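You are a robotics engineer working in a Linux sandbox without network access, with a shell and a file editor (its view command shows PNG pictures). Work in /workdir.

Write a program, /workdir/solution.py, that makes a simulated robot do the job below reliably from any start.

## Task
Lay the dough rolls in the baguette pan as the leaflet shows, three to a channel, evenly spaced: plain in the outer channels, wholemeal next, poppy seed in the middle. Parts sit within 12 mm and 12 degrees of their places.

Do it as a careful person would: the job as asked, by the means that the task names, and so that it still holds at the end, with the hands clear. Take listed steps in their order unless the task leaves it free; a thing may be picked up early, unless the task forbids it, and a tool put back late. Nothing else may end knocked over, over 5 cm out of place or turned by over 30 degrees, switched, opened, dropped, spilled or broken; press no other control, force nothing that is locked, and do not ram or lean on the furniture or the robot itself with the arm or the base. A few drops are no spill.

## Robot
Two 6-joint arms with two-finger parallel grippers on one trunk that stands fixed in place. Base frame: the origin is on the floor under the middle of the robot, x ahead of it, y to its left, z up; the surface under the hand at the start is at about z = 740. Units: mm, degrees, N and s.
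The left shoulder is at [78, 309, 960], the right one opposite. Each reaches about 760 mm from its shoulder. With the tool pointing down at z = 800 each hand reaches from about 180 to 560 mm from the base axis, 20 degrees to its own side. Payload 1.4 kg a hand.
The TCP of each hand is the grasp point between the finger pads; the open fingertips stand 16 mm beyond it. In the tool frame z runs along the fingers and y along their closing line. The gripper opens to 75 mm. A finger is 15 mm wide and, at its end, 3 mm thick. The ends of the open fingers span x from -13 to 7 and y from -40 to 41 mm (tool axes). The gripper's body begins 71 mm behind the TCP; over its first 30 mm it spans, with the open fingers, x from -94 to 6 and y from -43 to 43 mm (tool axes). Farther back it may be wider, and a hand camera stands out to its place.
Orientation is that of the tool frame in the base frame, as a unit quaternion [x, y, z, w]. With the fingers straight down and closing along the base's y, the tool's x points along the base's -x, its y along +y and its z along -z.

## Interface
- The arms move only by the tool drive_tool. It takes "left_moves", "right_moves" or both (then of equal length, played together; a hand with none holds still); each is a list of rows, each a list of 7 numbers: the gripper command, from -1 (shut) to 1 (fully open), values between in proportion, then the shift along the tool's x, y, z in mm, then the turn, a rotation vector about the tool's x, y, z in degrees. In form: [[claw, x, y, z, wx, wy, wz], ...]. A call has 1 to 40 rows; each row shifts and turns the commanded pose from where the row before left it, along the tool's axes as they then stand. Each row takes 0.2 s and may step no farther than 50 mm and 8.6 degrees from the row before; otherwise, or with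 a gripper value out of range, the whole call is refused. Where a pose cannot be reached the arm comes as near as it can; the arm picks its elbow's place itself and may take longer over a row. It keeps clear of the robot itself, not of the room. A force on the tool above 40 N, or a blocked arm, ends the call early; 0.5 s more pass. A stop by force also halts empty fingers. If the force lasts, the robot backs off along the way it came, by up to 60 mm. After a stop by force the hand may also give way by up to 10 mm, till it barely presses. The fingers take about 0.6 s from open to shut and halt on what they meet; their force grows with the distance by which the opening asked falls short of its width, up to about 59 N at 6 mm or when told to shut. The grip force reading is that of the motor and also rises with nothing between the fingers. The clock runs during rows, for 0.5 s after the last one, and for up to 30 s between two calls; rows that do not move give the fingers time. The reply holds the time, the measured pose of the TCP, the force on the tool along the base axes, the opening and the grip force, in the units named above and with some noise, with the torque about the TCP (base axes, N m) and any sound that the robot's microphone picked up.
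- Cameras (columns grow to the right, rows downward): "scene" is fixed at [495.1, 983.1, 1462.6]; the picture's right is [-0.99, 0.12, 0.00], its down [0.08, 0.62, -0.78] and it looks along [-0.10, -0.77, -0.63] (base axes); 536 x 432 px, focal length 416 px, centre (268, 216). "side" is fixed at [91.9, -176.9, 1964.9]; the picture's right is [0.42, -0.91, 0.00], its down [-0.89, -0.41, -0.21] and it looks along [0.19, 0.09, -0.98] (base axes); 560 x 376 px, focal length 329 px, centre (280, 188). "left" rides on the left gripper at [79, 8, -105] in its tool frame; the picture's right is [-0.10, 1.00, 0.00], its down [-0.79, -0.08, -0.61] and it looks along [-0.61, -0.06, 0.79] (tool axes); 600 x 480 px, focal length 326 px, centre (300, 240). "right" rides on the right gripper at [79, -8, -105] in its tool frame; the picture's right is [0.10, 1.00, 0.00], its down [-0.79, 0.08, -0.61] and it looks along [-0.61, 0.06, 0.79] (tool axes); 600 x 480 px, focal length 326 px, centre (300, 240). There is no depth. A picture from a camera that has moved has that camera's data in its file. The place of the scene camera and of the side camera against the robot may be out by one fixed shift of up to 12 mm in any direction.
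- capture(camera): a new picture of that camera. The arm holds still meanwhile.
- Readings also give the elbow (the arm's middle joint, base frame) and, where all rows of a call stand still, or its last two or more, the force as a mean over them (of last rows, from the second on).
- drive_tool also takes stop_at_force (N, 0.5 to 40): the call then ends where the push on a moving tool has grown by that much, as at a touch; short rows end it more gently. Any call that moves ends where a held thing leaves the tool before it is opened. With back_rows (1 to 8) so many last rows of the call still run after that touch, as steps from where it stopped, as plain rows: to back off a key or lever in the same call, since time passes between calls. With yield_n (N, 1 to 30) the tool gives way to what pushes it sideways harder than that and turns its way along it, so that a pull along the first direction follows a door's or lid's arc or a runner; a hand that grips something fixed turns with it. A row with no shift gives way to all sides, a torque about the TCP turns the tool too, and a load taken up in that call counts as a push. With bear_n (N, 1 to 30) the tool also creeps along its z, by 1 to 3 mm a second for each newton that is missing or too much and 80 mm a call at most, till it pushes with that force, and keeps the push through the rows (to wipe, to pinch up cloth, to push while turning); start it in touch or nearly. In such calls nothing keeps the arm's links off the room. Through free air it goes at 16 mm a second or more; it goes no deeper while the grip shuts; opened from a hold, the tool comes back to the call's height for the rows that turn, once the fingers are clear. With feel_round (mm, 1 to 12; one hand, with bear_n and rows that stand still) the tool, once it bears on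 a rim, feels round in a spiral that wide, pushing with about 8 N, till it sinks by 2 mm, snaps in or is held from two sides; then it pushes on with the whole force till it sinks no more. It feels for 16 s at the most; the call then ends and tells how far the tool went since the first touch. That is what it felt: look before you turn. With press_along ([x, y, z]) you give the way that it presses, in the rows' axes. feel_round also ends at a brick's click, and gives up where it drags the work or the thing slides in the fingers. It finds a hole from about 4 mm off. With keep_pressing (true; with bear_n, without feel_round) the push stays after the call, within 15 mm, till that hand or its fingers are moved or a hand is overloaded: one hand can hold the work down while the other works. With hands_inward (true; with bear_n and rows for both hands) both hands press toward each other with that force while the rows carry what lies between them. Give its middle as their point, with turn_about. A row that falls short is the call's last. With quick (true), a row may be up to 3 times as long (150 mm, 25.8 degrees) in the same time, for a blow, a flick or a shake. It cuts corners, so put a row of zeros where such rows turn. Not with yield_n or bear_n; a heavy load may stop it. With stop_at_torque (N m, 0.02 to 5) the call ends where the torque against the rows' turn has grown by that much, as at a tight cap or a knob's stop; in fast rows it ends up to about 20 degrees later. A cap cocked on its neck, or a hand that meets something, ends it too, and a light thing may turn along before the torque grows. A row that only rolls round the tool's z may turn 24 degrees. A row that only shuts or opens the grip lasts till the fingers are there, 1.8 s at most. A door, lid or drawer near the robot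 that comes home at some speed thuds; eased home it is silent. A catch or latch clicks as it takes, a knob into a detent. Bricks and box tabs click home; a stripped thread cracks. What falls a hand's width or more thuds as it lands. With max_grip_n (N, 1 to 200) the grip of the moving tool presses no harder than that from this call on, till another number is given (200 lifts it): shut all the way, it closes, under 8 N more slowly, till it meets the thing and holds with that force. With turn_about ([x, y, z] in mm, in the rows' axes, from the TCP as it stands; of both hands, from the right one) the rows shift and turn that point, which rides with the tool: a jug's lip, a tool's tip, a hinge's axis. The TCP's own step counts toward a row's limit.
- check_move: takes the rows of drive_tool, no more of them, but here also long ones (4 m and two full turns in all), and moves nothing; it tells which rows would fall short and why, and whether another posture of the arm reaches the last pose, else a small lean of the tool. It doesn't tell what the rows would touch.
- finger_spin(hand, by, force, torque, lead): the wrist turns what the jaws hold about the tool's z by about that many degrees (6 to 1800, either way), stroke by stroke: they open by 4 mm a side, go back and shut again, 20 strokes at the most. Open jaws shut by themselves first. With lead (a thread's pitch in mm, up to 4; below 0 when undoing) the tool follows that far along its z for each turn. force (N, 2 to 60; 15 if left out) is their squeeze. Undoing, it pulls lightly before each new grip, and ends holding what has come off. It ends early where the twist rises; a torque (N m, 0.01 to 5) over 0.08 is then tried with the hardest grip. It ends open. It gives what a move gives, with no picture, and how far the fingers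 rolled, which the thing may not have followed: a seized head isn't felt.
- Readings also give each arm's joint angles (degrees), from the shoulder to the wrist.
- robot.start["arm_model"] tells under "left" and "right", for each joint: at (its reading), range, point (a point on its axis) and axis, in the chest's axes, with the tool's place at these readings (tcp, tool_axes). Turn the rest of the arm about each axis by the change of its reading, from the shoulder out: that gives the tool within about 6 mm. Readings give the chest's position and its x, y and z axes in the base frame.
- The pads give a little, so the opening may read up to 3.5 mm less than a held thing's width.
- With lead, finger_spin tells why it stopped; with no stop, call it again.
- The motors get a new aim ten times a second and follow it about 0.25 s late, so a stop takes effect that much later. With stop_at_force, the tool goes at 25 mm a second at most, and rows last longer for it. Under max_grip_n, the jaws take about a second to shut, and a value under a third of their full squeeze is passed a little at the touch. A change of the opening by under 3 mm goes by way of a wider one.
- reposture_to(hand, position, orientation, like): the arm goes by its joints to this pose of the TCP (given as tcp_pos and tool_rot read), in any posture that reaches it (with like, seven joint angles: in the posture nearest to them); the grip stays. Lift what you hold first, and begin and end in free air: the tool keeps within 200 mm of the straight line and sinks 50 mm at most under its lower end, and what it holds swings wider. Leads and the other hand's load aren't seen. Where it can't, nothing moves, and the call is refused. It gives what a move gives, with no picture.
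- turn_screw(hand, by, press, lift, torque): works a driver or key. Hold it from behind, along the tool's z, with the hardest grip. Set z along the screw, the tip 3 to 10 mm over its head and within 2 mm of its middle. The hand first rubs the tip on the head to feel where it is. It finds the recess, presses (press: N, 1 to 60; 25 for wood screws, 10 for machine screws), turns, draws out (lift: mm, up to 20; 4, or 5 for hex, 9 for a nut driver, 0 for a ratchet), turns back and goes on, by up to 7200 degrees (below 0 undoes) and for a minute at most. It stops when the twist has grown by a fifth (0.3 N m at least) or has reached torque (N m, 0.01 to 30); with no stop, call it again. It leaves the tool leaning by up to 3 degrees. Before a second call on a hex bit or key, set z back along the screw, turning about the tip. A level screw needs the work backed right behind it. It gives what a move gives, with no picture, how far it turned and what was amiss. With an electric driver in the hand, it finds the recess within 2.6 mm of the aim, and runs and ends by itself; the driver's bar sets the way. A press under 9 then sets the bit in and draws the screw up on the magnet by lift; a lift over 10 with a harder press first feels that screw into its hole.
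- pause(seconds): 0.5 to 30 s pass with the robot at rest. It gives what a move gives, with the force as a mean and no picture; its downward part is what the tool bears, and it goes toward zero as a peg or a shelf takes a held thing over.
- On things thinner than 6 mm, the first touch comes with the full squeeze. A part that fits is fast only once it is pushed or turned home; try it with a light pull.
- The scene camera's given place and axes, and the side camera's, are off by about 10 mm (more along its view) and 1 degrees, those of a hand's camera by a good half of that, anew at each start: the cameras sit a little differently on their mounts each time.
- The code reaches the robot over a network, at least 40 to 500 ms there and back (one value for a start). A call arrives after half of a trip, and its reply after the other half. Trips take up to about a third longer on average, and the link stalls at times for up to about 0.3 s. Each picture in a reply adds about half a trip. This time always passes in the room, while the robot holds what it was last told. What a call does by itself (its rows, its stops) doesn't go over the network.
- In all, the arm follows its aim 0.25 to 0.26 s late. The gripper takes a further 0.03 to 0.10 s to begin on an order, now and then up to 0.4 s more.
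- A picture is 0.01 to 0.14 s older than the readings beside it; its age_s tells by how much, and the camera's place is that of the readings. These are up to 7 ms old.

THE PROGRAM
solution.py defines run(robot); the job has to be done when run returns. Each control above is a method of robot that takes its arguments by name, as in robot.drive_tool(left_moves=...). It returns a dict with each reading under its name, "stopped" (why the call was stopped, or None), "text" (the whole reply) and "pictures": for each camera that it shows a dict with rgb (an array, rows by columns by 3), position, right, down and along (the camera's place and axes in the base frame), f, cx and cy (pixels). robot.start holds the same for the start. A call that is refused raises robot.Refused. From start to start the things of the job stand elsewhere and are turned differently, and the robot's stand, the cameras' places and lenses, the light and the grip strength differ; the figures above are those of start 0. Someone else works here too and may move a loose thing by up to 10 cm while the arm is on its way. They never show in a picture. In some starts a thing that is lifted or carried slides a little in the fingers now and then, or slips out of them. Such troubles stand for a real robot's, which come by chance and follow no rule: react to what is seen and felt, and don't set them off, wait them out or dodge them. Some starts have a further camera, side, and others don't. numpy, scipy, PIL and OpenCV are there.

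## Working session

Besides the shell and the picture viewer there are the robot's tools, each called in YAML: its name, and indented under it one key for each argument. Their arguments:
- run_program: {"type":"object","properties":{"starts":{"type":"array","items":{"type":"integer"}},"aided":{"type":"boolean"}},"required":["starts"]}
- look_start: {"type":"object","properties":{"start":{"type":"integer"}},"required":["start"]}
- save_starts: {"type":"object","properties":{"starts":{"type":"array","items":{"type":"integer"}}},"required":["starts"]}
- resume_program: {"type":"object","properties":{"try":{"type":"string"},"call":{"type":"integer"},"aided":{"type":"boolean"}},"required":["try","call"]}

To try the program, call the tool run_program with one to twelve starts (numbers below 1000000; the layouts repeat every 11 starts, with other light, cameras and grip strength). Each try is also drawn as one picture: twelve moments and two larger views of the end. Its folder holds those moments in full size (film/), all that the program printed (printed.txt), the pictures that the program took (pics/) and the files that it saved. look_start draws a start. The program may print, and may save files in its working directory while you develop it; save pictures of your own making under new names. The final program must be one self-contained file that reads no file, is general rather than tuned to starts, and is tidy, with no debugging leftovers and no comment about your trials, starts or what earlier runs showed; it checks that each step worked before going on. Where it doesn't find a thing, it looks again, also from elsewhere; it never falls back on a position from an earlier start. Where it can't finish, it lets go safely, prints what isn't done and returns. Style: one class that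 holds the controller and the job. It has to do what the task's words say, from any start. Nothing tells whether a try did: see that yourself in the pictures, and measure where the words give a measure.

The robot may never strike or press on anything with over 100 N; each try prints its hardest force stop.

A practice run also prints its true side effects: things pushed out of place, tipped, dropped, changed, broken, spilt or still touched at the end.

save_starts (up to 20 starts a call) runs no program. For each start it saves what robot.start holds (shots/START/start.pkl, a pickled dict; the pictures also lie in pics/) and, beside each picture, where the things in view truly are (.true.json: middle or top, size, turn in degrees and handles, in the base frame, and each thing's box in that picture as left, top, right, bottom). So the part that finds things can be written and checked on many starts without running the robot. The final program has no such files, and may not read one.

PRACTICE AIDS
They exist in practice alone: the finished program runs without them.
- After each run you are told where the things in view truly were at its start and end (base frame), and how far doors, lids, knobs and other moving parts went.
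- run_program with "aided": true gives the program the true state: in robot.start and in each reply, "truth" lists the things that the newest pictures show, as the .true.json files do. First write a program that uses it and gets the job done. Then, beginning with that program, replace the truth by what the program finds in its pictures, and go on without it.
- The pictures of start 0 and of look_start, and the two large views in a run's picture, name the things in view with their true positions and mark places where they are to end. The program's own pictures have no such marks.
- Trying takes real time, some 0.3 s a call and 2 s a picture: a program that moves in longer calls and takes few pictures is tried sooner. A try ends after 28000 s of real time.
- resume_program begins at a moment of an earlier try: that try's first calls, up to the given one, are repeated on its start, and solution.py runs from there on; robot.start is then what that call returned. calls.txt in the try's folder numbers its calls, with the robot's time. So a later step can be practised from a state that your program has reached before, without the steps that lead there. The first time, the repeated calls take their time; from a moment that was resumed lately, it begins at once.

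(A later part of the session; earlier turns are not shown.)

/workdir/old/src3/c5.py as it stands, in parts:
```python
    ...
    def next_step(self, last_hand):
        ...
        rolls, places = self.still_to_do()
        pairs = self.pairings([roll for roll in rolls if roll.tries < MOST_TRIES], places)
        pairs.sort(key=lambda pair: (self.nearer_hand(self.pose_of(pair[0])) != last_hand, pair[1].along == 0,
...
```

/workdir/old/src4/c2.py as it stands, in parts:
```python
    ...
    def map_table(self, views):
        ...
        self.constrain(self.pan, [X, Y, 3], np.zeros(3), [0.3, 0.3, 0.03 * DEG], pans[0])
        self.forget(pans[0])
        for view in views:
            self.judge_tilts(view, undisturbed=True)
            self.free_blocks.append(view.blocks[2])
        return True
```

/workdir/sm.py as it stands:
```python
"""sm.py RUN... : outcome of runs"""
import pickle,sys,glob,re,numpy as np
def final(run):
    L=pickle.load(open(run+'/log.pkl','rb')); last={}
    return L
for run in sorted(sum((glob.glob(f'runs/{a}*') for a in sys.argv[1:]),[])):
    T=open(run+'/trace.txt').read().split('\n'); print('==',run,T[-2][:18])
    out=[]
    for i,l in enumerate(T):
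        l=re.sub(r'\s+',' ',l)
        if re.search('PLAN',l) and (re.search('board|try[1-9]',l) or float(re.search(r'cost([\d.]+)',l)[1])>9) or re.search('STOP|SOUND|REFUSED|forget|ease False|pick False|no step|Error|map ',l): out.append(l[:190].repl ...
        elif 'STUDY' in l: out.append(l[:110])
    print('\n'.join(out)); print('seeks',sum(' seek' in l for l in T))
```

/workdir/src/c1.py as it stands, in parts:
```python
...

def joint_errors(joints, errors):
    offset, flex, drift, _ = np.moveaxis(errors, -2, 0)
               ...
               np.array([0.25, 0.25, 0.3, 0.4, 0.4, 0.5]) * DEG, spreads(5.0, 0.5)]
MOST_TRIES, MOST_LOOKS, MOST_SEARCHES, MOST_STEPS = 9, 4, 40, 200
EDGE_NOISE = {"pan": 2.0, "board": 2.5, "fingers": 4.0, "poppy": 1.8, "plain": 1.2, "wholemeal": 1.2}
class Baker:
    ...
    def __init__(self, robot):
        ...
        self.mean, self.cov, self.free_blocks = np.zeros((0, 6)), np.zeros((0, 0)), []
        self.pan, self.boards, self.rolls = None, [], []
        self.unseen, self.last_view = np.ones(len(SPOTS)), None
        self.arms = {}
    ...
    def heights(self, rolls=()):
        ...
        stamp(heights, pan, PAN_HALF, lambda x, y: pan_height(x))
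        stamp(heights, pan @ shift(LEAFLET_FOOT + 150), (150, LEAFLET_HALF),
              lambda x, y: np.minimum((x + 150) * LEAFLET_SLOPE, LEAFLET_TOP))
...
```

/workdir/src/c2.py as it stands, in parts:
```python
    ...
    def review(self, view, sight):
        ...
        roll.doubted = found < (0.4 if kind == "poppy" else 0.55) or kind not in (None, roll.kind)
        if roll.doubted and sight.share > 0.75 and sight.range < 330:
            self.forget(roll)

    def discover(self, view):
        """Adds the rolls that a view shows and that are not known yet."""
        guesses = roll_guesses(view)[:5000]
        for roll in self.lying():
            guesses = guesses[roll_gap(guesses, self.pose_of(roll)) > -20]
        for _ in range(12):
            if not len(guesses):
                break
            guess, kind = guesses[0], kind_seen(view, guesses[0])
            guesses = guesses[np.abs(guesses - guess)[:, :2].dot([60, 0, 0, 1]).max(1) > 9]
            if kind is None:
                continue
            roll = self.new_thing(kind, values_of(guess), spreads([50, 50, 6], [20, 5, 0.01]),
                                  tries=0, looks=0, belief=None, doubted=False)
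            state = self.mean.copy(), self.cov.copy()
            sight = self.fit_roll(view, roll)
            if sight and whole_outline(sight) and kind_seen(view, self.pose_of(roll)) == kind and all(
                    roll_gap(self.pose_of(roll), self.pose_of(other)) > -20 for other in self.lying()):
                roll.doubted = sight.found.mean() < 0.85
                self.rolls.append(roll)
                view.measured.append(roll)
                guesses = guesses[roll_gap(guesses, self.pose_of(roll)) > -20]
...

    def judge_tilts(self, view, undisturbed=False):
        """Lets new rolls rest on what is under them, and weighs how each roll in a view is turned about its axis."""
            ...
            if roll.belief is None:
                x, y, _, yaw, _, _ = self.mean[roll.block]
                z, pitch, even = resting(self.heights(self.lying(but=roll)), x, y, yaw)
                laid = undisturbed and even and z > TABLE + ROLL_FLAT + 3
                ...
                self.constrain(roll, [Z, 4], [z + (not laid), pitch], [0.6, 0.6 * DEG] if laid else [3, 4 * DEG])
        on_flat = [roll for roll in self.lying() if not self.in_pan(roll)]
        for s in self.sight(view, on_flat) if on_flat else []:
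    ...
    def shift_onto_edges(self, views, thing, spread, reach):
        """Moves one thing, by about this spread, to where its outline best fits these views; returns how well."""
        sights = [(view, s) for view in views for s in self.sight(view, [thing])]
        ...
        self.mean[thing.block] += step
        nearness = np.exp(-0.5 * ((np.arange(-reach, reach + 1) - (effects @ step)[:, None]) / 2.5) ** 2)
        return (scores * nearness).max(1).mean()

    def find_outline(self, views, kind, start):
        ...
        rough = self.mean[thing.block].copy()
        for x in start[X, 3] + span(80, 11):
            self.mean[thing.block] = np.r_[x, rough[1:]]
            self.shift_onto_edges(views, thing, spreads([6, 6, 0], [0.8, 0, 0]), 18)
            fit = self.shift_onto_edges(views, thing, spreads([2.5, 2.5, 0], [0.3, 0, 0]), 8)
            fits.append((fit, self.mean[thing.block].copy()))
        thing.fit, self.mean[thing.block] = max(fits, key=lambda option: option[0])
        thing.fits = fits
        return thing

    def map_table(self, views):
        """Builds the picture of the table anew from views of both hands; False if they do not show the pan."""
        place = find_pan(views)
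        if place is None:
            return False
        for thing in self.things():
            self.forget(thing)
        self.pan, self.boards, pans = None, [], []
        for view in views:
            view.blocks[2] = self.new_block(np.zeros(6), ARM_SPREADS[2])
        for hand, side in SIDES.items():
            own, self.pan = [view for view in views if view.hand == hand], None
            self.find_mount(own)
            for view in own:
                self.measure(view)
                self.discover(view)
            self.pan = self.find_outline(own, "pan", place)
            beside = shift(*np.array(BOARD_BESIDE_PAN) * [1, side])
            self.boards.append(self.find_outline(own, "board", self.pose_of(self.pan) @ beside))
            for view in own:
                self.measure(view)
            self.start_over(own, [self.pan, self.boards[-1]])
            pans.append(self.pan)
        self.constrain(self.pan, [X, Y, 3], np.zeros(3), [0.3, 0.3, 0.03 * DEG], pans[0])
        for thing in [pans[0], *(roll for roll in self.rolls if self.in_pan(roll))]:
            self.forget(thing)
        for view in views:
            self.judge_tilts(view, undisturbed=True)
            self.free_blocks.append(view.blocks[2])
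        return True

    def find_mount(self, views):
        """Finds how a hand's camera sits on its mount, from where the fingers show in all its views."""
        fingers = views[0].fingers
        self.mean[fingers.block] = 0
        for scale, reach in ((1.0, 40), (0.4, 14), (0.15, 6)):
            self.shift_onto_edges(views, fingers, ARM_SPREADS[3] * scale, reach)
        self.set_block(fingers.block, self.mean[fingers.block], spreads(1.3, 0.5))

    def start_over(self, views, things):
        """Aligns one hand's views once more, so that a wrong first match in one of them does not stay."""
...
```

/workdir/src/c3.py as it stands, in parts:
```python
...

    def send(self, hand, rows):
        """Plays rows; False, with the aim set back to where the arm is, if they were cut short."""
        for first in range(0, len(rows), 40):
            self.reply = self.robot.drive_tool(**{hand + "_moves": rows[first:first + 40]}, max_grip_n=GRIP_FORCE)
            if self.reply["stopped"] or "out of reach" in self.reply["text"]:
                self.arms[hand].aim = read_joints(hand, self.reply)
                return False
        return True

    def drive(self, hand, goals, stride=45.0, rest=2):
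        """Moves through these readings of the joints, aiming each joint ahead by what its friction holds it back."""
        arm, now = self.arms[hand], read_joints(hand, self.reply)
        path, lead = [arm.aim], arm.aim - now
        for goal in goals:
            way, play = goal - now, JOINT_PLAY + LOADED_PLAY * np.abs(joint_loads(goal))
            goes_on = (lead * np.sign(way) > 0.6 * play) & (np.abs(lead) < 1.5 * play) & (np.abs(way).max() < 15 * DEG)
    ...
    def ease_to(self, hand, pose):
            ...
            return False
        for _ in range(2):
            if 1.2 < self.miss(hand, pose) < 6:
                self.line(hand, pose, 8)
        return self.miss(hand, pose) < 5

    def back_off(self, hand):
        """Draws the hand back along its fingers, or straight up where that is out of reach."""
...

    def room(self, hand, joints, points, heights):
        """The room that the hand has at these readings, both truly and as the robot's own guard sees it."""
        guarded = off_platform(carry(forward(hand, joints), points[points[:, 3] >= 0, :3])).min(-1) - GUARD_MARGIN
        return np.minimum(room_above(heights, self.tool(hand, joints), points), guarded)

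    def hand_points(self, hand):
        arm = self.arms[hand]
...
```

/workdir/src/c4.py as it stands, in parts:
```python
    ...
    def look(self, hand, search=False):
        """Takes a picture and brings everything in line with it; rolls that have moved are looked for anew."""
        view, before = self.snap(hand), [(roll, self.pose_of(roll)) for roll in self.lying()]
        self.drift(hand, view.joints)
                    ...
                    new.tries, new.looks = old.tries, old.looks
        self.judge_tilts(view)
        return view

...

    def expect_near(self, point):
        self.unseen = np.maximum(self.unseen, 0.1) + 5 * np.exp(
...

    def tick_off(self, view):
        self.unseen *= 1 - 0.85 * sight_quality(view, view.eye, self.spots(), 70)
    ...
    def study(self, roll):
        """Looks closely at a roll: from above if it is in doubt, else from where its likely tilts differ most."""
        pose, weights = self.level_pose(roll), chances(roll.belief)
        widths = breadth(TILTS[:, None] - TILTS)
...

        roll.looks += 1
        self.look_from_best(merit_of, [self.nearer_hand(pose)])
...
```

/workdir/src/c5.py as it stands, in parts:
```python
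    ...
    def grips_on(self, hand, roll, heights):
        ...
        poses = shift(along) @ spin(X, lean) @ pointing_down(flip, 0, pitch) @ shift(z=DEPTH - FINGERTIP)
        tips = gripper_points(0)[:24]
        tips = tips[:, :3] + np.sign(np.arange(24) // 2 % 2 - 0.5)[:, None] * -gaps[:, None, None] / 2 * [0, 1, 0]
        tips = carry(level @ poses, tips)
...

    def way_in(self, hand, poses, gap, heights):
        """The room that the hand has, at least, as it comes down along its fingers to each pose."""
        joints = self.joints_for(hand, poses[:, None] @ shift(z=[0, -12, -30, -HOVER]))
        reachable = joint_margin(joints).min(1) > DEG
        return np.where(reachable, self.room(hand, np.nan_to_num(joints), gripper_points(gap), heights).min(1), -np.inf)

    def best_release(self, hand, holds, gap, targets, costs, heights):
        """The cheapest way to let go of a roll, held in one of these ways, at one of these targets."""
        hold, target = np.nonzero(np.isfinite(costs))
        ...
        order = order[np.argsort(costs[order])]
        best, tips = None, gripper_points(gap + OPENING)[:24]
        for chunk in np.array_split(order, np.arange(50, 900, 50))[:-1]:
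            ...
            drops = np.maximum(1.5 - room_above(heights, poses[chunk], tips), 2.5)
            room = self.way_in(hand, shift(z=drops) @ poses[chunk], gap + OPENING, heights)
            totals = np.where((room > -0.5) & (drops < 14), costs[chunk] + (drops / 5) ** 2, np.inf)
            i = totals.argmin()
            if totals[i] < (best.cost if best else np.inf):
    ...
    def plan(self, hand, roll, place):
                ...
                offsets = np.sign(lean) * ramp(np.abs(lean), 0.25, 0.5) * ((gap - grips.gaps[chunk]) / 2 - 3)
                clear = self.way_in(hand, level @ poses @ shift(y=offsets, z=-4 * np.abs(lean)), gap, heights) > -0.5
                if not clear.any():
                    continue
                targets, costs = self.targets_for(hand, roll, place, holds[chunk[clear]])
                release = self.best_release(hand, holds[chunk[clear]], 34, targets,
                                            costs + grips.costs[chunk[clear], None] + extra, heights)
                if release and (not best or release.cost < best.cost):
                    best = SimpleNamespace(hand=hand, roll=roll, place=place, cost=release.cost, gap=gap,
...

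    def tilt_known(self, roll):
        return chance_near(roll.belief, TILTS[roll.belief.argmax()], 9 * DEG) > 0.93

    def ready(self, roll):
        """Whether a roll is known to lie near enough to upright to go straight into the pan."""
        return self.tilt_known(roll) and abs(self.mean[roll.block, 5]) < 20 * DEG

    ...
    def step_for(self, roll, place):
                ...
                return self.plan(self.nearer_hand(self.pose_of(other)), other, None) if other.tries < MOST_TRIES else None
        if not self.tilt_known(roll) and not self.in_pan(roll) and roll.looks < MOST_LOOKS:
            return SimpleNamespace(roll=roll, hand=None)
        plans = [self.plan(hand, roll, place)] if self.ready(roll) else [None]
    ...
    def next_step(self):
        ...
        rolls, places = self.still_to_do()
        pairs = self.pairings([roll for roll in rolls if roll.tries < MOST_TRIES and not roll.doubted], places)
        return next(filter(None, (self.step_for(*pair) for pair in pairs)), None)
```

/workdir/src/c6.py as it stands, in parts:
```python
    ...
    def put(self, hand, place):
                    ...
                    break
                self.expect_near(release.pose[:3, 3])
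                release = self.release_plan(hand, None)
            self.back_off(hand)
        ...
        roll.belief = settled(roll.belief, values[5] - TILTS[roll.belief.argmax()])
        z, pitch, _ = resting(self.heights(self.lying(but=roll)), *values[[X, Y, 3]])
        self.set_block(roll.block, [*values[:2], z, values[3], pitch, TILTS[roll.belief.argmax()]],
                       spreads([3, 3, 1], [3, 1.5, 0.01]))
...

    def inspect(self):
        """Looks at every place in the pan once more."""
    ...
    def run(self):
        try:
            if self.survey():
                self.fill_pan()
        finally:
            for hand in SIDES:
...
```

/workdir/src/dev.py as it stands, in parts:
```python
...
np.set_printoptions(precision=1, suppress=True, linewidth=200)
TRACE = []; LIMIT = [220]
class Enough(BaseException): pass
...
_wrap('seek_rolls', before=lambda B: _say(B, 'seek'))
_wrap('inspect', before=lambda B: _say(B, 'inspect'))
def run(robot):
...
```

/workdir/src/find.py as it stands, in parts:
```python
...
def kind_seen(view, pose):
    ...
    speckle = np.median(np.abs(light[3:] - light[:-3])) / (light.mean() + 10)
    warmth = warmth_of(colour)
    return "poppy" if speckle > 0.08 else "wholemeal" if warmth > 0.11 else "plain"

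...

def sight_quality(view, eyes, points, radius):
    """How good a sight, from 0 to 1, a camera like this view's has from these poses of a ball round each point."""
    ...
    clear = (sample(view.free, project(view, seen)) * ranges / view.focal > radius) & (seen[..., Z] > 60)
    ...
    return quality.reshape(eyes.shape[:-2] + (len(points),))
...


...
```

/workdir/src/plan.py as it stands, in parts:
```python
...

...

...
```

```bash
cd /workdir && cat > sv6.py <<'EOF'
exec(open('sv.py').read().split("if __name__")[0])
def one(run):
    B,V,T=load(run); out=[]; place=find_pan(V); px=[t for t in T if 'pan' in t['name']][0]['centre'][0]
    for v in V: v.blocks[2]=B.new_block(np.zeros(6),ARM_SPREADS[2])
    for h,side in SIDES.items():
        own=[v for v in V if v.hand==h]; B.find_mount(own)
        for v in own: B.measure(v); B.discover(v)
        for v in own: B.sight(v,[v.fingers])
        t=B.find_outline(own,'pan',place); row=[]
        for f,m in t.fits:
            B.mean[t.block]=m; S=[(v,s) for v in own for s in B.sight(v,[t])]
            sc=np.concatenate([edge_scores(v,'pan',s.pixels,s.normals,10) for v,s in S]); E=np.concatenate([s.effects[:,6*t.block:][:,:2] for v,s in S]); w=E[:,0]**2/((E**2).sum(1)+1e-9)
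            best=(sc*np.exp(-.5*(np.arange(-10,11)/3)**2)).max(1)
            ins=grid([-190,-175,-160,160,175,190],[side*250,side*270,side*285],[20]); outs=grid([-250,-235,-220,220,235,250],[side*250,side*270,side*285],[0]); reg=[]
            for P in (ins,outs):
                tot=np.zeros(len(P)); cnt=np.zeros(len(P))
                for v in own:
                    pts=carry(pose_from(m),P)[:,None]; pix,vis=in_sight(v,pts); wv=np.clip((warmth_of(sample(blur(v.rgb,2),pix))-.1)/.06,-1,1); tot+=(wv*vis)[:,0]; cnt+=vis[:,0]
                reg.append((tot/(cnt+.3)).mean())
            row.append((m[0]-px,f,(best*w).sum()/w.sum(),(reg[1]-reg[0])/2))
        row=np.array(row); s=''
        for c in (1,2,3):
            i=row[:,c].argmax(); s+=f' | {row[i,0]:4.0f} {row[i,c]:.2f}/{row[np.abs(row[:,0]-row[i,0])>14,c].max():.2f}'
        p=find_pan(own); out.append(f'{run[5:]:12}{h[0]} coarse{place[0,3]-px:4.0f} own{(p[0,3]-px) if p is not None else np.nan:4.0f}{s}')
        B.forget(t)
    return '\n'.join(out)
if __name__=='__main__':
    with Pool(2) as p:
        for t in p.imap(one,sorted(glob.glob('runs/014*'))+['runs/016_start4','runs/018_start0','runs/018_start5']): print(t,flush=True)
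EOF
python3 sv6.py
```

```text
014_start0  l coarse  15 own   5 |   -8 1.11/0.97 |   -7 0.44/0.07 |   -5 0.36/0.27
014_start0  r coarse  15 own  10 |   -4 1.08/0.98 |   -5 0.34/0.23 |   29 0.39/0.34
014_start1  l coarse  11 own   6 |   -5 1.06/0.91 |   -3 0.30/0.11 |   -3 0.33/0.23
014_start1  r coarse  11 own   6 |   -5 1.12/0.92 |   -5 0.48/0.13 |   -5 0.40/0.31
014_start10 l coarse  10 own  10 |   -4 1.26/1.11 |   -4 0.38/0.09 |   26 0.28/0.23
014_start10 r coarse  10 own  -5 |  -17 1.03/0.78 |  -18 0.22/0.17 |    4 0.47/0.25
014_start2  l coarse  10 own   5 |   -9 1.07/0.84 |  -10 0.50/0.08 |  -10 0.34/0.32
014_start2  r coarse  10 own  20 |   -3 1.10/0.94 |   -5 0.39/0.23 |   18 0.51/0.29
014_start3  l coarse  30 own   5 |  -12 0.95/0.73 |  -11 0.41/0.11 |  -11 0.36/0.28
014_start3  r coarse  30 own  20 |   -1 1.12/0.81 |   -1 0.52/0.21 |   -1 0.34/0.32
014_start5  l coarse  10 own   5 |   -7 1.07/0.86 |   -7 0.55/0.11 |   -7 0.35/0.23
014_start5  r coarse  10 own  15 |   -2 1.03/0.93 |    1 0.37/0.23 |   21 0.51/0.37
014_start6  l coarse  25 own   0 |  -16 1.14/0.92 |  -16 0.33/0.10 |    7 0.51/0.23
014_start6  r coarse  25 own  20 |    0 1.09/0.76 |    1 0.51/0.17 |   19 0.51/0.31
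014_start8  l coarse   0 own  15 |   -0 1.13/0.97 |   -1 0.37/0.10 |   -1 0.32/0.19
014_start8  r coarse   0 own   5 |  -11 1.13/0.95 |   -9 0.43/0.21 |   13 0.48/0.36
014_start9  l coarse  25 own  20 |    2 1.22/0.84 |    2 0.37/0.05 |    2 0.32/0.24
014_start9  r coarse  25 own -10 |  -26 0.98/0.70 |  -26 0.26/0.17 |  -24 0.32/0.29
016_start4  l coarse  40 own   5 |  -10 1.23/0.83 |   -9 0.83/0.13 |  -10 0.37/0.32
016_start4  r coarse  40 own  -5 |  -15 1.36/0.92 |  -13 1.07/0.23 |   23 0.29/0.28
018_start0  l coarse  15 own   5 |  -71 1.15/1.15 |   -5 0.48/0.07 |   -5 0.40/0.36
018_start0  r coarse  15 own  10 |   -5 1.07/0.97 |   -5 0.33/0.20 |    9 0.50/0.37
018_start5  l coarse  10 own  15 |   -6 1.03/0.87 |   -9 0.52/0.09 |   -9 0.32/0.29
018_start5  r coarse  10 own  10 |   -3 1.00/0.91 |   -3 0.31/0.23 |   -3 0.38/0.38
```

```bash
cd /workdir && python3 - <<'EOF'
from ed import *
sub('c2.py','''where its outline best fits these views; returns how well."""''','''where its outline best fits these views.

        Returns how distinct the edges there are that fix its distance from the robot."""''')
sub('c2.py','''        nearness = np.exp(-0.5 * ((np.arange(-reach, reach + 1) - (effects @ step)[:, None]) / 2.5) ** 2)
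        return (scores * nearness).max(1).mean()
''','''        nearness = np.exp(-0.5 * ((np.arange(-reach, reach + 1) - (effects @ step)[:, None]) / 3) ** 2)
        telling = effects[:, X] ** 2 / ((effects[:, :2] ** 2).sum(1) + 1e-9) + 1e-6
        return np.average((scores * nearness).max(1), weights=telling)
''')
sub('c2.py','start[X, 3] + span(80, 11)','start[X, 3] - 10 + span(42, 7)')
sub('c2.py','[0.3, 0, 0]), 8)','[0.3, 0, 0]), 10)')
sub('c2.py','''        thing.fit, self.mean[thing.block] = max(fits, key=lambda option: option[0])
        thing.fits = fits
''','''        self.mean[thing.block] = max(fits, key=lambda option: option[0])[1]
''')
cut('c2.py','    def map_table','    def find_mount','''    def map_table(self, views):
        """Builds the picture of the table anew from views of both hands; False if they do not agree on the pan."""
        for thing in self.things():
            self.forget(thing)
        self.pan, self.boards = None, []
        for view in views:
            view.blocks[2] = self.new_block(np.zeros(6), ARM_SPREADS[2])
        pans = [self.map_side([view for view in views if view.hand == hand]) for hand in SIDES]
        agreed = all(pans) and np.abs(step_between(*map(self.pose_of, pans))).max() < 45
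        if agreed:
            self.constrain(self.pan, [X, Y, 3], np.zeros(3), [0.3, 0.3, 0.03 * DEG], pans[0])
            self.leaflet = self.pose_of(self.pan) @ shift(LEAFLET_FOOT)
            for thing in [pans[0], *(roll for roll in self.rolls if self.in_pan(roll))]:
                self.forget(thing)
            for view in views:
                self.judge_tilts(view, undisturbed=True)
        else:
            self.pan = None
        self.free_blocks += [view.blocks[2] for view in views]
        return agreed

    def map_side(self, views):
        """Finds the rolls, the board and the pan in one hand's views; returns the pan, or None."""
        self.pan = None
        self.find_mount(views)
        for view in views:
            self.measure(view)
            self.discover(view)
        place = find_pan(views)
        if place is not None:
            self.pan = self.find_outline(views, "pan", place)
            beside = shift(*np.array(BOARD_BESIDE_PAN) * [1, SIDES[views[0].hand]])
            self.boards.append(self.find_outline(views, "board", self.pose_of(self.pan) @ beside))
            self.leaflet = self.pose_of(self.pan) @ shift(LEAFLET_FOOT)
            for view in views:
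                self.measure(view)
            self.start_over(views, [self.pan, self.boards[-1]])
        return self.pan

''')
sub('c1.py','stamp(heights, pan @ shift(LEAFLET_FOOT + 150)','stamp(heights, self.leaflet @ shift(150)')
sub('c1.py','self.pan, self.boards, self.rolls = None, [], []','self.pan, self.leaflet, self.boards, self.rolls = None, None, [], []')
EOF
sed -i 's/ "+" ".join(f"{p.fit.*for p in (base,t)))/")/' sv.py; time python3 sv.py 2>&1 | cut -c1-200
```

```text
014_start0 n15 [8.5 2.4 0.5] rms1.9 board0.90 wh0.98 false[] missing[] off['727,319:[-0.  9.]y-2']
014_start1 n13 [10.6 -0.7 -0.2] rms0.6 board0.92 wh0.98 false[] missing[('po', 753, 596), ('wh', 726, -346)] off[]
014_start10 n14 [-16.   -1.9   0.8] rms1.0 board0.94 wh0.97 false[('wh', array([735., 426.]))] missing[('wh', 767, 439), ('po', 763, 244)] off[]
014_start2 n15 [4.2 2.4 1.1] rms0.6 board0.94 wh1.00 false[] missing[] off[]
014_start3 n14 [16.9  7.2  1.1] rms0.9 board0.92 wh0.93 false[] missing[('pl', 159, 507)] off[]
014_start5 n15 [ 5.2 -1.1 -0.1] rms1.5 board0.88 wh0.98 false[] missing[] off['742,440:[-4. -6.]y5']
014_start6 n13 [20.1  6.6  1.5] rms1.3 board0.93 wh0.98 false[] missing[('po', 756, 384), ('wh', 200, -530)] off['709,-418:[-5. -2.]y4']
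014_start8 n14 [-7.5  2.7  0.3] rms0.8 board0.80 wh0.99 false[] missing[('po', 702, -423)] off[]
014_start9 n14 [-28.6   0.    1. ] rms2.5 board0.69 wh0.95 false[] missing[('po', 716, 366)] off['649,-324:[ -4. -11.]y5']
016_start4 n15 [-5.5  2.7  0.6] rms2.4 board0.96 wh0.96 false[] missing[] off['676,-319:[-11.   7.]y4']
018_start0 n14 [4.8 2.2 0.5] rms0.5 board0.92 wh0.98 false[] missing[('wh', 727, 319)] off[]
018_start5 n14 [ 4.2 -0.4  0.3] rms0.5 board0.57 wh0.98 false[] missing[('wh', 742, 440)] off[]
real	1m29.964s
user	2m51.449s
sys	0m3.975s
```

```bash
cd /workdir && python3 - <<'EOF'
from ed import *
# moving
cut('c3.py','    def send(','    def drive(','''    def send(self, hand, rows):
        """Plays rows; False if they were cut short, and the aims are then set to what the robot holds."""
        for first in range(0, len(rows), 40):
            self.reply = self.robot.drive_tool(**{hand + "_moves": rows[first:first + 40]}, max_grip_n=GRIP_FORCE)
            if self.reply["stopped"]:
                for name, arm in self.arms.items():
                    arm.aim = read_joints(name, self.reply)
                return False
            if "out of reach" in self.reply["text"]:
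                now = read_joints(hand, self.reply)
                self.arms[hand].aim = now + np.clip(self.arms[hand].aim - now, -joint_play(now), joint_play(now))
                return False
        return True

''')
sub('c3.py','goal - now, JOINT_PLAY + LOADED_PLAY * np.abs(joint_loads(goal))','goal - now, joint_play(goal)')
sub('c1.py','''def joint_errors(''','''def joint_play(joints):
    """How far friction holds each joint behind its aim."""
    return JOINT_PLAY + LOADED_PLAY * np.abs(joint_loads(joints))


def joint_errors(''')
cut('c3.py','''        for _ in range(2):
            if 1.2''','    def back_off','''        for _ in range(2):
            if 2 < self.miss(hand, pose) < 10 and not self.line(hand, pose, 8):
                break
        return self.miss(hand, pose) < 7.5

''')
cut('c3.py','    def room(','    def hand_points','''    def room(self, hand, joints, points, heights):
        """The room that the hand has at these readings, both truly and as the robot's own guard sees it."""
        return np.minimum(room_above(heights, self.tool(hand, joints), points), guard_room(hand, joints, points))

''')
sub('plan.py','''def room_above(''','''def guard_room(hand, joints, points):
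    """How much nearer to its own body the robot would let the hand come, at these readings."""
    return off_platform(carry(forward(hand, joints), points[points[:, 3] >= 0, :3])).min(-1) - GUARD_MARGIN


def room_above(''')
sub('shapes.py','GUARD_MARGIN = 12.0','GUARD_MARGIN = 14.0')
cut('c5.py','    def way_in(','    def best_release','''    def way_in(self, hand, poses, gap, heights):
        """The cost of coming down along the fingers to each pose; infinite where there is no room."""
        joints, points = self.joints_for(hand, poses[:, None] @ shift(z=[0, -12, -30, -HOVER])), gripper_points(gap)
        reachable, joints = joint_margin(joints).min(1) > DEG, np.nan_to_num(joints)
        clear = reachable & (self.room(hand, joints, points, heights).min(1) > -0.5)
        return np.where(clear, 8 * ramp(guard_room(hand, joints, points).min(1), 10, 0) ** 2, np.inf)

''')
sub('c5.py','''            room = self.way_in(hand, shift(z=drops) @ poses[chunk], gap + OPENING, heights)
            totals = np.where((room > -0.5) & (drops < 14), costs[chunk] + (drops / 5) ** 2, np.inf)
''','''            ways = self.way_in(hand, shift(z=drops) @ poses[chunk], gap + OPENING, heights)
            totals = np.where(drops < 14, costs[chunk] + ways + (drops / 5) ** 2, np.inf)
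''')
sub('c5.py','''                clear = self.way_in(hand, level @ poses @ shift(y=offsets, z=-4 * np.abs(lean)), gap, heights) > -0.5
''','''                ways = self.way_in(hand, level @ poses @ shift(y=offsets, z=-4 * np.abs(lean)), gap, heights)
                clear = np.isfinite(ways)
''')
sub('c5.py','''                release = self.best_release(hand, holds[chunk[clear]], 34, targets,
                                            costs + grips.costs[chunk[clear], None] + extra, heights)
''','''                costs = costs + (grips.costs[chunk] + ways + extra)[clear, None]
                release = self.best_release(hand, holds[chunk[clear]], 34, targets, costs, heights)
''')
cut('c5.py','''        tips = gripper_points(0)[:24]
''','''        lack =''','''        tips = carry(level @ poses, fingertips(gaps))
''')
sub('c5.py','gripper_points(gap + OPENING)[:24]','gripper_points(gap + OPENING)[:TIP_POINTS]')
sub('plan.py','''def off_platform(''','''def fingertips(gaps):
    """The points of the fingers' ends for each of these gaps."""
    shut, apart = (gripper_points(gap)[:TIP_POINTS, :3] for gap in (0, 1))
    return shut + gaps[:, None, None] * (apart - shut)


def off_platform(''')
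sub('plan.py','UPRIGHT_GAP = 31.8','UPRIGHT_GAP, TIP_POINTS = 31.8, 24')
# tilts
sub('find.py','''    return np.log((1 - doubt) * near / near.sum() + doubt / len(TILTS))
''','''    return np.log((1 - doubt) * near / near.sum() + doubt * ANY_TILT / ANY_TILT.sum())
''')
sub('find.py','''# Where a roll may lie, in''','''# How likely a roll is to stay lying at a tilt: small ones right themselves, and it rolls off its round back.
ANY_TILT = np.interp(np.abs(TILTS) / DEG, [12, 28, 148, 164], [0.1, 1, 1, 0.03])
# Where a roll may lie, in''')
cut('plan.py','''    spread = np.exp(-0.5 * (wrapped(TILTS[:, None] - tilts)''',None,'''    spread = np.exp(-0.5 * (wrapped(TILTS[:, None] - tilts) / (18 * DEG)) ** 2) * np.maximum(ANY_TILT, 0.2)[:, None]
    upright = np.exp(tilt_prior(0, 3 * DEG, 0.02))
    return np.log(rights_itself.sum() * upright + (spread / spread.sum(0)) @ (chances(belief) - rights_itself) + 1e-4)


def telling_sides(belief):
    """How much a roll's likely tilts differ in outline when it is seen from each of TILTS, counted from above."""
    angles = TILTS[:, None] - TILTS
    reach = (np.stack([np.cos(angles), np.sin(angles)], -1) @ roll_skin(np.zeros(1))[0, :, 1:].T).max(-1)
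    doubt = (reach - (reach @ chances(belief))[:, None]) ** 2 @ chances(belief)
    return np.sqrt(doubt + np.roll(doubt, len(TILTS) // 2))
''')
sub('plan.py','(height > 825)','(height > 795)')
sub('plan.py','count=16000','count=24000')
sub('find.py','def sight_quality(view, eyes, points, radius):','def sight_quality(view, eyes, points, radius, steep=(0.4, 0.85)):')
sub('find.py','ramp(above / ranges, 0.4, 0.85)','ramp(above / ranges, *steep)')
cut('c4.py','''        pose, weights = self.level_pose(roll)''','''        roll.looks += 1''','''        pose, telling = self.level_pose(roll), telling_sides(roll.belief)
        spine = carry(pose, grid(span(72, 5), [0], [0]))

        def merit_of(view, eyes):
            x, y, z = carry(np.linalg.inv(pose), eyes[:, :3, 3]).T
            nearness = 1 / np.maximum(x ** 2 + y ** 2 + z ** 2, 170 ** 2)
            if roll.doubted:
                return sight_quality(view, eyes, spine, 22).min(-1) * z * nearness
            seen = sight_quality(view, eyes, spine, 22, steep=(0.25, 0.3)).min(-1) > 0.5
            return seen * np.interp(np.arctan2(-y, z), TILTS, telling) * np.hypot(y, z) * nearness

''')
sub('find.py','''    warmth = warmth_of(colour)
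    return "poppy" if speckle > 0.08 else "wholemeal" if warmth > 0.11 else "plain"''','''    brown = warmth_of(colour) + 0.7 * redness_of(colour)
    return "poppy" if speckle > 0.08 else "wholemeal" if brown > 0.075 else "plain"''')
# memory of lost rolls
sub('c1.py','self.unseen, self.last_view = np.ones(len(SPOTS)), None','self.lost, self.unseen, self.last_view = [], np.ones(len(SPOTS)), None')
sub('c2.py','''sight.range < 330:
            self.forget(roll)
''','''sight.range < 330:
            self.lose(roll, self.mean[roll.block, :3].copy(), roll.belief is not None and self.ready(roll))

    def lose(self, roll, point, upright):
        """Drops a roll that is not where it was thought to be, to be looked for round a point."""
        roll.last_at, roll.was_upright = point, upright
        self.forget(roll)
        if self.pan and roll.belief is not None:
            self.lost.append(roll)
            distances = np.linalg.norm((self.spots() - point)[:, :2], axis=1)
            self.unseen = np.maximum(self.unseen, 0.1) + 5 * np.exp(-0.5 * (distances / 90) ** 2)

    def recognise(self, roll):
        """Takes a newly found roll for the nearest one of its kind that was lost."""
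        def distance(old):
            return np.linalg.norm(old.last_at - self.mean[roll.block, :3]) if old.kind == roll.kind else np.inf

        old = min(self.lost, key=distance, default=None)
        if old and distance(old) < 140:
            self.lost = without(self.lost, [old])
            roll.tries, roll.looks, roll.was_upright = old.tries, old.looks * (distance(old) < 25), old.was_upright
''')
sub('c2.py','tries=0, looks=0, belief=None, doubted=False)','tries=0, looks=0, belief=None, doubted=False, was_upright=False)')
sub('c2.py','''                self.rolls.append(roll)
''','''                self.recognise(roll)
                self.rolls.append(roll)
''')
sub('c2.py','''            for thing in [pans[0], *(roll for roll in self.rolls if self.in_pan(roll))]:
                self.forget(thing)
''','''            self.forget(pans[0])
            for roll in self.rolls:
                roll.doubted |= self.in_pan(roll)
''')
cut('c2.py','''                x, y, _, yaw, _, _ = self.mean[roll.block]
                z, pitch, even''','''        on_flat =''','''                z, pitch, even = self.rest_of(roll)
                laid = even and (roll.was_upright or undisturbed and z > TABLE + ROLL_FLAT + 3)
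                roll.belief = tilt_prior(0, 2 * DEG, 0.03 if laid else 0.6 if even else 0.9)
                self.constrain(roll, [Z, 4], [z + (not laid), pitch], [0.6, 0.6 * DEG] if laid else [3, 4 * DEG])
''')
sub('c2.py','''    def judge_tilts(''','''    def rest_of(self, roll):
        return resting(self.heights(self.lying(but=roll)), *self.mean[roll.block, [X, Y, 3]])

    def judge_tilts(''')
cut('c4.py','''        view, before = self.snap(hand)''','''        self.judge_tilts(view)
        return view''','''        view, known = self.snap(hand), len(self.rolls)
        self.drift(hand, view.joints)
        view.sights = self.measure(view)
        if search or len(self.rolls) < known:
            self.discover(view)
            self.tick_off(view)
''')
cut('c4.py','    def expect_near','    def tick_off','')
sub('c6.py','''        self.forget(roll)
        self.expect_near(self.tool(hand)[:3, 3])
''','''        roll.looks = 0
        self.lose(roll, self.tool(hand)[:3, 3], False)
''')
sub('c6.py','''                self.expect_near(release.pose[:3, 3])
''','')
cut('c5.py','    def tilt_known','    def ready','''    def tilt_known(self, roll):
        """Whether a roll's tilt is sure enough; less will do for one that has been handled often."""
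        sure = np.interp(roll.tries, [3, MOST_TRIES - 2], [0.92, 0.4])
        return chance_near(roll.belief, TILTS[roll.belief.argmax()], 9 * DEG) > sure

''')
sub('c5.py','''        if not self.tilt_known(roll) and not self.in_pan(roll) and roll.looks < MOST_LOOKS:
''','''        handy = not self.in_pan(roll) and self.mean[roll.block, X] < HANDY_REACH and self.rest_of(roll)[2]
        if not self.tilt_known(roll) and roll.looks < (MOST_LOOKS if handy else 1):
''')
sub('c5.py','if roll.tries < MOST_TRIES and not roll.doubted]','if roll.tries < MOST_TRIES]')
sub('c1.py','= 9, 4, 40, 200','= 9, 5, 40, 200')
sub('plan.py','HOVER, DEPTH, GRIP_FORCE, OPENING = 75.0, 7.0, 12.0, 9.0','HOVER, DEPTH, GRIP_FORCE, OPENING = 75.0, 7.0, 12.0, 9.0\nHANDY_REACH, NEAREST_CHANNEL, MOST_SLIDE = 640.0, 205.0, 36.0')
sub('c6.py','''    def inspect(self):''','''    def make_room(self):
        """Slides the pan outward a little if its near channel lies too close under the robot for a hand."""
        first = self.mean[self.pan.block, X]
        for hand in ("left", "right", "left"):
            lack = NEAREST_CHANNEL - self.places()[-1].pose[X, 3]
            way = min(lack + 6, MOST_SLIDE - (self.mean[self.pan.block, X] - first))
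            if lack <= 0 or way < 6:
                return
            self.slide_pan(hand, way)

    def slide_pan(self, hand, way):
        """Sets the shut fingers into a channel, draws the pan along by its flank and measures where it has got to."""
        def fingers_at(across):
            return self.pose_of(self.pan) @ shift(CHANNEL + across, 0, 20 + FINGERTIP) @ pointing_down(SIDES[hand] * np.pi / 2)

        self.arms[hand].gap = 0.0
        self.travel(hand, self.joints_for(hand, fingers_at(8) @ shift(z=-HOVER)))
        self.look(hand)
        start, flank = fingers_at(8), fingers_at(29)
        if self.ease_to(hand, start):
            self.line(hand, fingers_at(33 + way), 4)
            moved = max((self.tool(hand) - flank)[X, 3], 0)
            self.line(hand, shift(moved) @ start, 8)
            self.mean[self.pan.block, X] += moved
            self.loosen(self.pan, spreads([7, 3, 0], [1, 0, 0]))
        self.back_off(hand)
        for name, (*posture, gap) in product(SIDES, STATIONS[1:3]):
            self.arms[name].gap = gap
            self.travel(name, inverse(name, station(name, *posture)))
            self.look(name)

    def inspect(self):''')
sub('c6.py','''            if self.survey():
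''','''            if self.survey():
                self.make_room()
''')
sub('c6.py','''        z, pitch, _ = resting(self.heights(self.lying(but=roll)), *values[[X, Y, 3]])
''','''        self.mean[roll.block] = values
        z, pitch, _ = self.rest_of(roll)
''')
sub('dev.py',"_wrap('inspect',","_wrap('slide_pan', after=lambda B, r, *a: _say(B, f'slid {a} pan {B.mean[B.pan.block,:2]} y{B.mean[B.pan.block,3]/DEG:.1f} true {[(t[\"name\"], t[\"centre\"], t[\"yaw\"]) for t in B.robot.truth if \"roll\" not in t[\"name\"]]}'))\n_wrap('inspect',")
EOF
sed -i 's/B.pan=B.new_thing(.pan.,\[px,py,740,0,0,0\],np.ones(6));/B.pan=B.new_thing("pan",[px+30*(px<350),py,740,0,0,0],np.ones(6)); B.leaflet=shift(px+220,py,740);/; s/tries=0,looks=0,/tries=0,looks=0,was_upright=False,/' t_p.py
(python3 t_p.py 0 1 2 3 10 > o1.txt 2>&1 & python3 t_p.py 5 6 8 9 > o2.txt 2>&1; wait); cat o1.txt o2.txt | cut -c1-600
```

```text
0 2 000111222333444 po[664. 514.]>6 c11 s-12 l-28 p-0 d4 g55; wh[727. 319.]>B c29 s-49 l-28 p-14 d6 g52 LEFT [] []
1 3 00011122333444 pl[ 586. -327.]>2 c13 s17 l-24 p-22 d4 g54; wh[ 726. -346.]>11 c16 s-42 l-20 p-27 d7 g54; pl[758. 391.]>B c13 s31 l-28 p-35 d5 g52 LEFT [array([753., 596.])] [6]
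2 2 000111222333444 pl[665. 553.]>0 c13 s27 l-28 p-14 d4 g54; po[739. 366.]>B c12 s41 l-20 p-30 d7 g54 LEFT [] []
3 5 000111222333444 wh[683. 465.]>3 c11 s-2 l-28 p-7 d4 g54; wh[ 675. -294.]>5 c10 s40 l12 p-23 d7 g55; wh[ 195. -386.]>10 c14 s-13 l20 p8 d6 g46; wh[666. 326.]>B c14 s19 l-12 p-31 d7 g54 LEFT [] []
10 3 000111222333444 wh[669. 421.]>3 c10 s-0 l24 p-0 d5 g55; po[ 774. -457.]>B c71 s45 l32 p-33 d2 g42; po[763. 244.]>B c21 s43 l4 p-44 d7 g50; wh[767. 439.]>B c50 s-58 l-48 p-5 d4 g50 LEFT [] []
5 3 000111222333444 wh[742. 440.]>B c40 s0 l40 p-0 d2 g54 LEFT [] []
6 3 000111222333444 po[756. 384.]>B c46 s42 l20 p-37 d7 g52; wh[ 709. -418.]>B c58 s-6 l24 p-29 d4 g54 LEFT [] []
8 2 000111222333444 po[689. 525.]>6 c14 s14 l28 p7 d3 g52; po[ 702. -423.]>7 c12 s-27 l-20 p15 d5 g46; wh[763. 471.]>B c47 s-24 l-48 p-0 d0 g52 LEFT [] []
9 2 000111222333444 po[716. 366.]>8 c11 s-30 l8 p-35 d7 g55; pl[692. 491.]>B c10 s-18 l20 p-31 d7 g54 LEFT [] []
```

```bash
cd /workdir && python3 - <<'EOF'
from ed import *
sub('plan.py','''    return np.log(rights_itself.sum() * upright + (spread / spread.sum(0)) @ (chances(belief) - rights_itself) + 1e-4)
''','''    after = rights_itself.sum() * upright + (spread / spread.sum(0)) @ (chances(belief) - rights_itself)
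    # The flat side is easily taken for one on the opposite side, so a roll that has been turned gets a second look.
    return np.log(after + 0.2 * (abs(wrapped(turn)) > 22 * DEG) * np.roll(after, len(TILTS) // 2) + 2e-5)
''')
sub('dev.py',"_wrap('inspect',",'''def _modes(b):
    c = chances(b); out = []
    for _ in range(3):
        i = np.argmax([c[np.abs(wrapped(TILTS - t)) < 13 * DEG].sum() + c[j] for j, t in enumerate(TILTS)]); m = np.abs(wrapped(TILTS - TILTS[i])) < 13 * DEG
        if c[m].sum() > 0.02: out.append(f'{TILTS[i]/DEG:.0f}:{c[m].sum():.2f}')
        c = c * ~m
    return ' '.join(out)
def _studied(B, r, roll):
    if without([roll], B.rolls): return
    e = (np.linalg.inv(B.level_pose(roll)) @ B.last_view.eye)[:3, 3]; s = [s for s in B.last_view.sights if s.thing is roll]
    _say(B, f"  studied from {np.arctan2(-e[1], e[2])/DEG:.0f} r{np.linalg.norm(e):.0f} found {s[0].found.mean() if s else 0:.2f} share {s[0].share if s else 0:.2f} -> {_modes(roll.belief)} | {_vs(B, roll).split('|')[-1]}")
_wrap('study', after=_studied)
_wrap('inspect',''')
sub('dev.py','LIMIT = [220]','LIMIT = [240]')
open('sm.py','w').write('''"""sm.py RUN... : outcome of runs"""
import pickle,sys,glob,re,numpy as np
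from tr import split
for run in sorted(sum((glob.glob(f'runs/{a}*') for a in sys.argv[1:]),[])):
    T=open(run+'/trace.txt').read().split('\\n'); print('==',run,T[-2][:18],'plans',sum('PLAN' in l for l in T),'studies',sum('STUDY' in l for l in T),'seeks',sum(' seek' in l for l in T),'forget',sum('forget' in l for l in T),open(run+'/printed.txt').read().strip()[-200:])
    out=[]
    for l in T:
        l=re.sub(r'\\s+',' ',l).replace('[ ','[').replace('. ',' ').replace('.]',']')
        l=re.sub(r'^ ?[\\d.]+ (c\\d+) p\\d+',r'\\1',l); l=re.sub(r' \\(\\d+s\\)','',l)
        if re.search('PLAN',l) and re.search('board|try[1-9]',l) or re.search('STOP|SOUND|REFUSED|forget|ease False|pick False|no step|Error|map |slid',l): out.append(l[:170].replace('; the commanded pose is now the measured one',''))
    print('\\n'.join(out[:45]))
''')
EOF
./build.sh
```

```text
(no output)
```

run_program:
  starts: [3,6]
  aided: true

```text
start 3: the program ran to its end; ended at 1439 s after 844 calls; force stops 0; side effects: none; picture: runs/019_start3/film.png
truly, at the start (base frame, mm): five channel baguette pan middle [330.0, 45.0, 757.0], turned -90.0 degrees; plain dough roll middle [159.0, 507.0, 767.0], turned -88.0 degrees; poppy seed dough roll middle [217.0, 506.0, 767.0], turned -91.0 degrees; wholemeal dough roll middle [276.0, 512.0, 767.0], turned -88.0 degrees; plain dough roll middle [334.0, 515.0, 767.0], turned -88.0 degrees; wholemeal dough roll middle [666.0, 326.0, 756.0], turned 14.0 degrees; wholemeal dough roll middle [683.0, 465.0, 755.0], turned 98.0 degrees; plain dough roll middle [448.0, 519.0, 767.0], turned -48.0 degrees; poppy seed dough roll middle [569.0, 512.0, 767.0], turned -89.0 degrees; wholemeal dough roll middle [195.0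, -386.0, 767.0], turned -94.0 degrees; plain dough roll middle [253.0, -387.0, 767.0], turned -93.0 degrees; plain dough roll middle [312.0, -388.0, 767.0], turned -96.0 degrees; poppy seed dough roll middle [363.0, -459.0, 767.0], turned 87.0 degrees; wholemeal dough roll middle [429.0, -396.0, 767.0], turned -95.0 degrees; plain dough roll middle [527.0, -463.0, 767.0], turned 33.0 degrees; wholemeal dough roll middle [675.0, -294.0, 755.0], turned 127.0 degrees
truly, at the end (base frame, mm): five channel baguette pan middle [331.0, 45.0, 757.0], turned -90.0 degrees; plain dough roll middle [421.0, 509.0, 767.0], turned -180.0 degrees; poppy seed dough roll middle [332.0, 54.0, 761.0], turned 89.0 degrees; wholemeal dough roll middle [407.0, 237.0, 761.0], turned -94.0 degrees; plain dough roll middle [488.0, 53.0, 761.0], turned 89.0 degrees; wholemeal dough roll middle [253.0, 238.0, 761.0], turned 90.0 degrees; wholemeal dough roll middle [410.0, 51.0, 761.0], turned 86.0 degrees; plain dough roll middle [488.0, 238.0, 761.0], turned 89.0 degrees; poppy seed dough roll middle [329.0, 236.0, 761.0], turned -91.0 degrees; wholemeal dough roll middle [252.0, -146.0, 761.0], turned -90.0 degrees; plain dough roll middle [371.0, -394.0, 767.0], turned 25.0 degrees; plain dough roll middle [485.0, -144.0, 761.0], turned -93.0 degrees; poppy seed dough roll middle [332.0, -149.0, 761.0], turned 86.0 degrees; wholemeal dough roll middle [407.0, -148.0, 761.0], turned -92.0 degrees; plain dough roll middle [499.0, -406.0, 767.0], turned 54.0 degrees; wholemeal dough roll middle [252.0, 46.0, 761.0], turned -93.0 degrees
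picture limit

start 6: the program ran to its end; ended at 982 s after 501 calls; force stops 0; side effects: none; picture: runs/019_start6/film.png
truly, at the start (base frame, mm): five channel baguette pan middle [380.0, -55.0, 757.0], turned -90.0 degrees; plain dough roll middle [266.0, 400.0, 767.0], turned -86.0 degrees; poppy seed dough roll middle [325.0, 401.0, 767.0], turned -89.0 degrees; wholemeal dough roll middle [383.0, 408.0, 767.0], turned -86.0 degrees; plain dough roll middle [441.0, 413.0, 767.0], turned -87.0 degrees; wholemeal dough roll middle [500.0, 407.0, 767.0], turned -88.0 degrees; wholemeal dough roll middle [558.0, 414.0, 767.0], turned -89.0 degrees; plain dough roll middle [617.0, 417.0, 767.0], turned -88.0 degrees; poppy seed dough roll middle [756.0, 384.0, 759.0], turned 144.0 degrees; wholemeal dough roll middle [200.0, -530.0, 767.0], turned 77.0 degrees; plain dough roll middle [275.0, -474.0, 767.0], turned -87.0 degrees; plain dough roll middle [333.0, -469.0, 767.0], turned -91.0 degrees; poppy seed dough roll middle [392.0, -473.0, 767.0], turned -91.0 degrees; wholemeal dough roll middle [709.0, -418.0, 752.0], turned 111.0 degrees; plain dough roll middle [509.0, -470.0, 767.0], turned -88.0 degrees; wholemeal dough roll middle [568.0, -471.0, 767.0], turned -89.0 degrees
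truly, at the end (base frame, mm): five channel baguette pan middle [380.0, -55.0, 757.0], turned -90.0 degrees; plain dough roll middle [226.0, -51.0, 761.0], turned 89.0 degrees; poppy seed dough roll middle [381.0, 137.0, 761.0], turned 88.0 degrees; wholemeal dough roll middle [303.0, 139.0, 761.0], turned 89.0 degrees; plain dough roll middle [226.0, 138.0, 761.0], turned 89.0 degrees; wholemeal dough roll middle [459.0, -56.0, 761.0], turned 90.0 degrees; wholemeal dough roll middle [460.0, 138.0, 761.0], turned 89.0 degrees; plain dough roll middle [538.0, 141.0, 761.0], turned 88.0 degrees; poppy seed dough roll middle [757.0, 385.0, 758.0], turned 144.0 degrees; wholemeal dough roll middle [304.0, -246.0, 761.0], turned 89.0 degrees; plain dough roll middle [223.0, -248.0, 761.0], turned -91.0 degrees; plain dough roll middle [535.0, -248.0, 761.0], turned -92.0 degrees; poppy seed dough roll middle [379.0, -247.0, 761.0], turned -93.0 degrees; wholemeal dough roll middle [301.0, -57.0, 761.0], turned -92.0 degrees; plain dough roll middle [535.0, -59.0, 761.0], turned -93.0 degrees; wholemeal dough roll middle [457.0, -246.0, 761.0], turned -93.0 degrees
Not done: no roll lies right in channel 3 at 0 mm
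```

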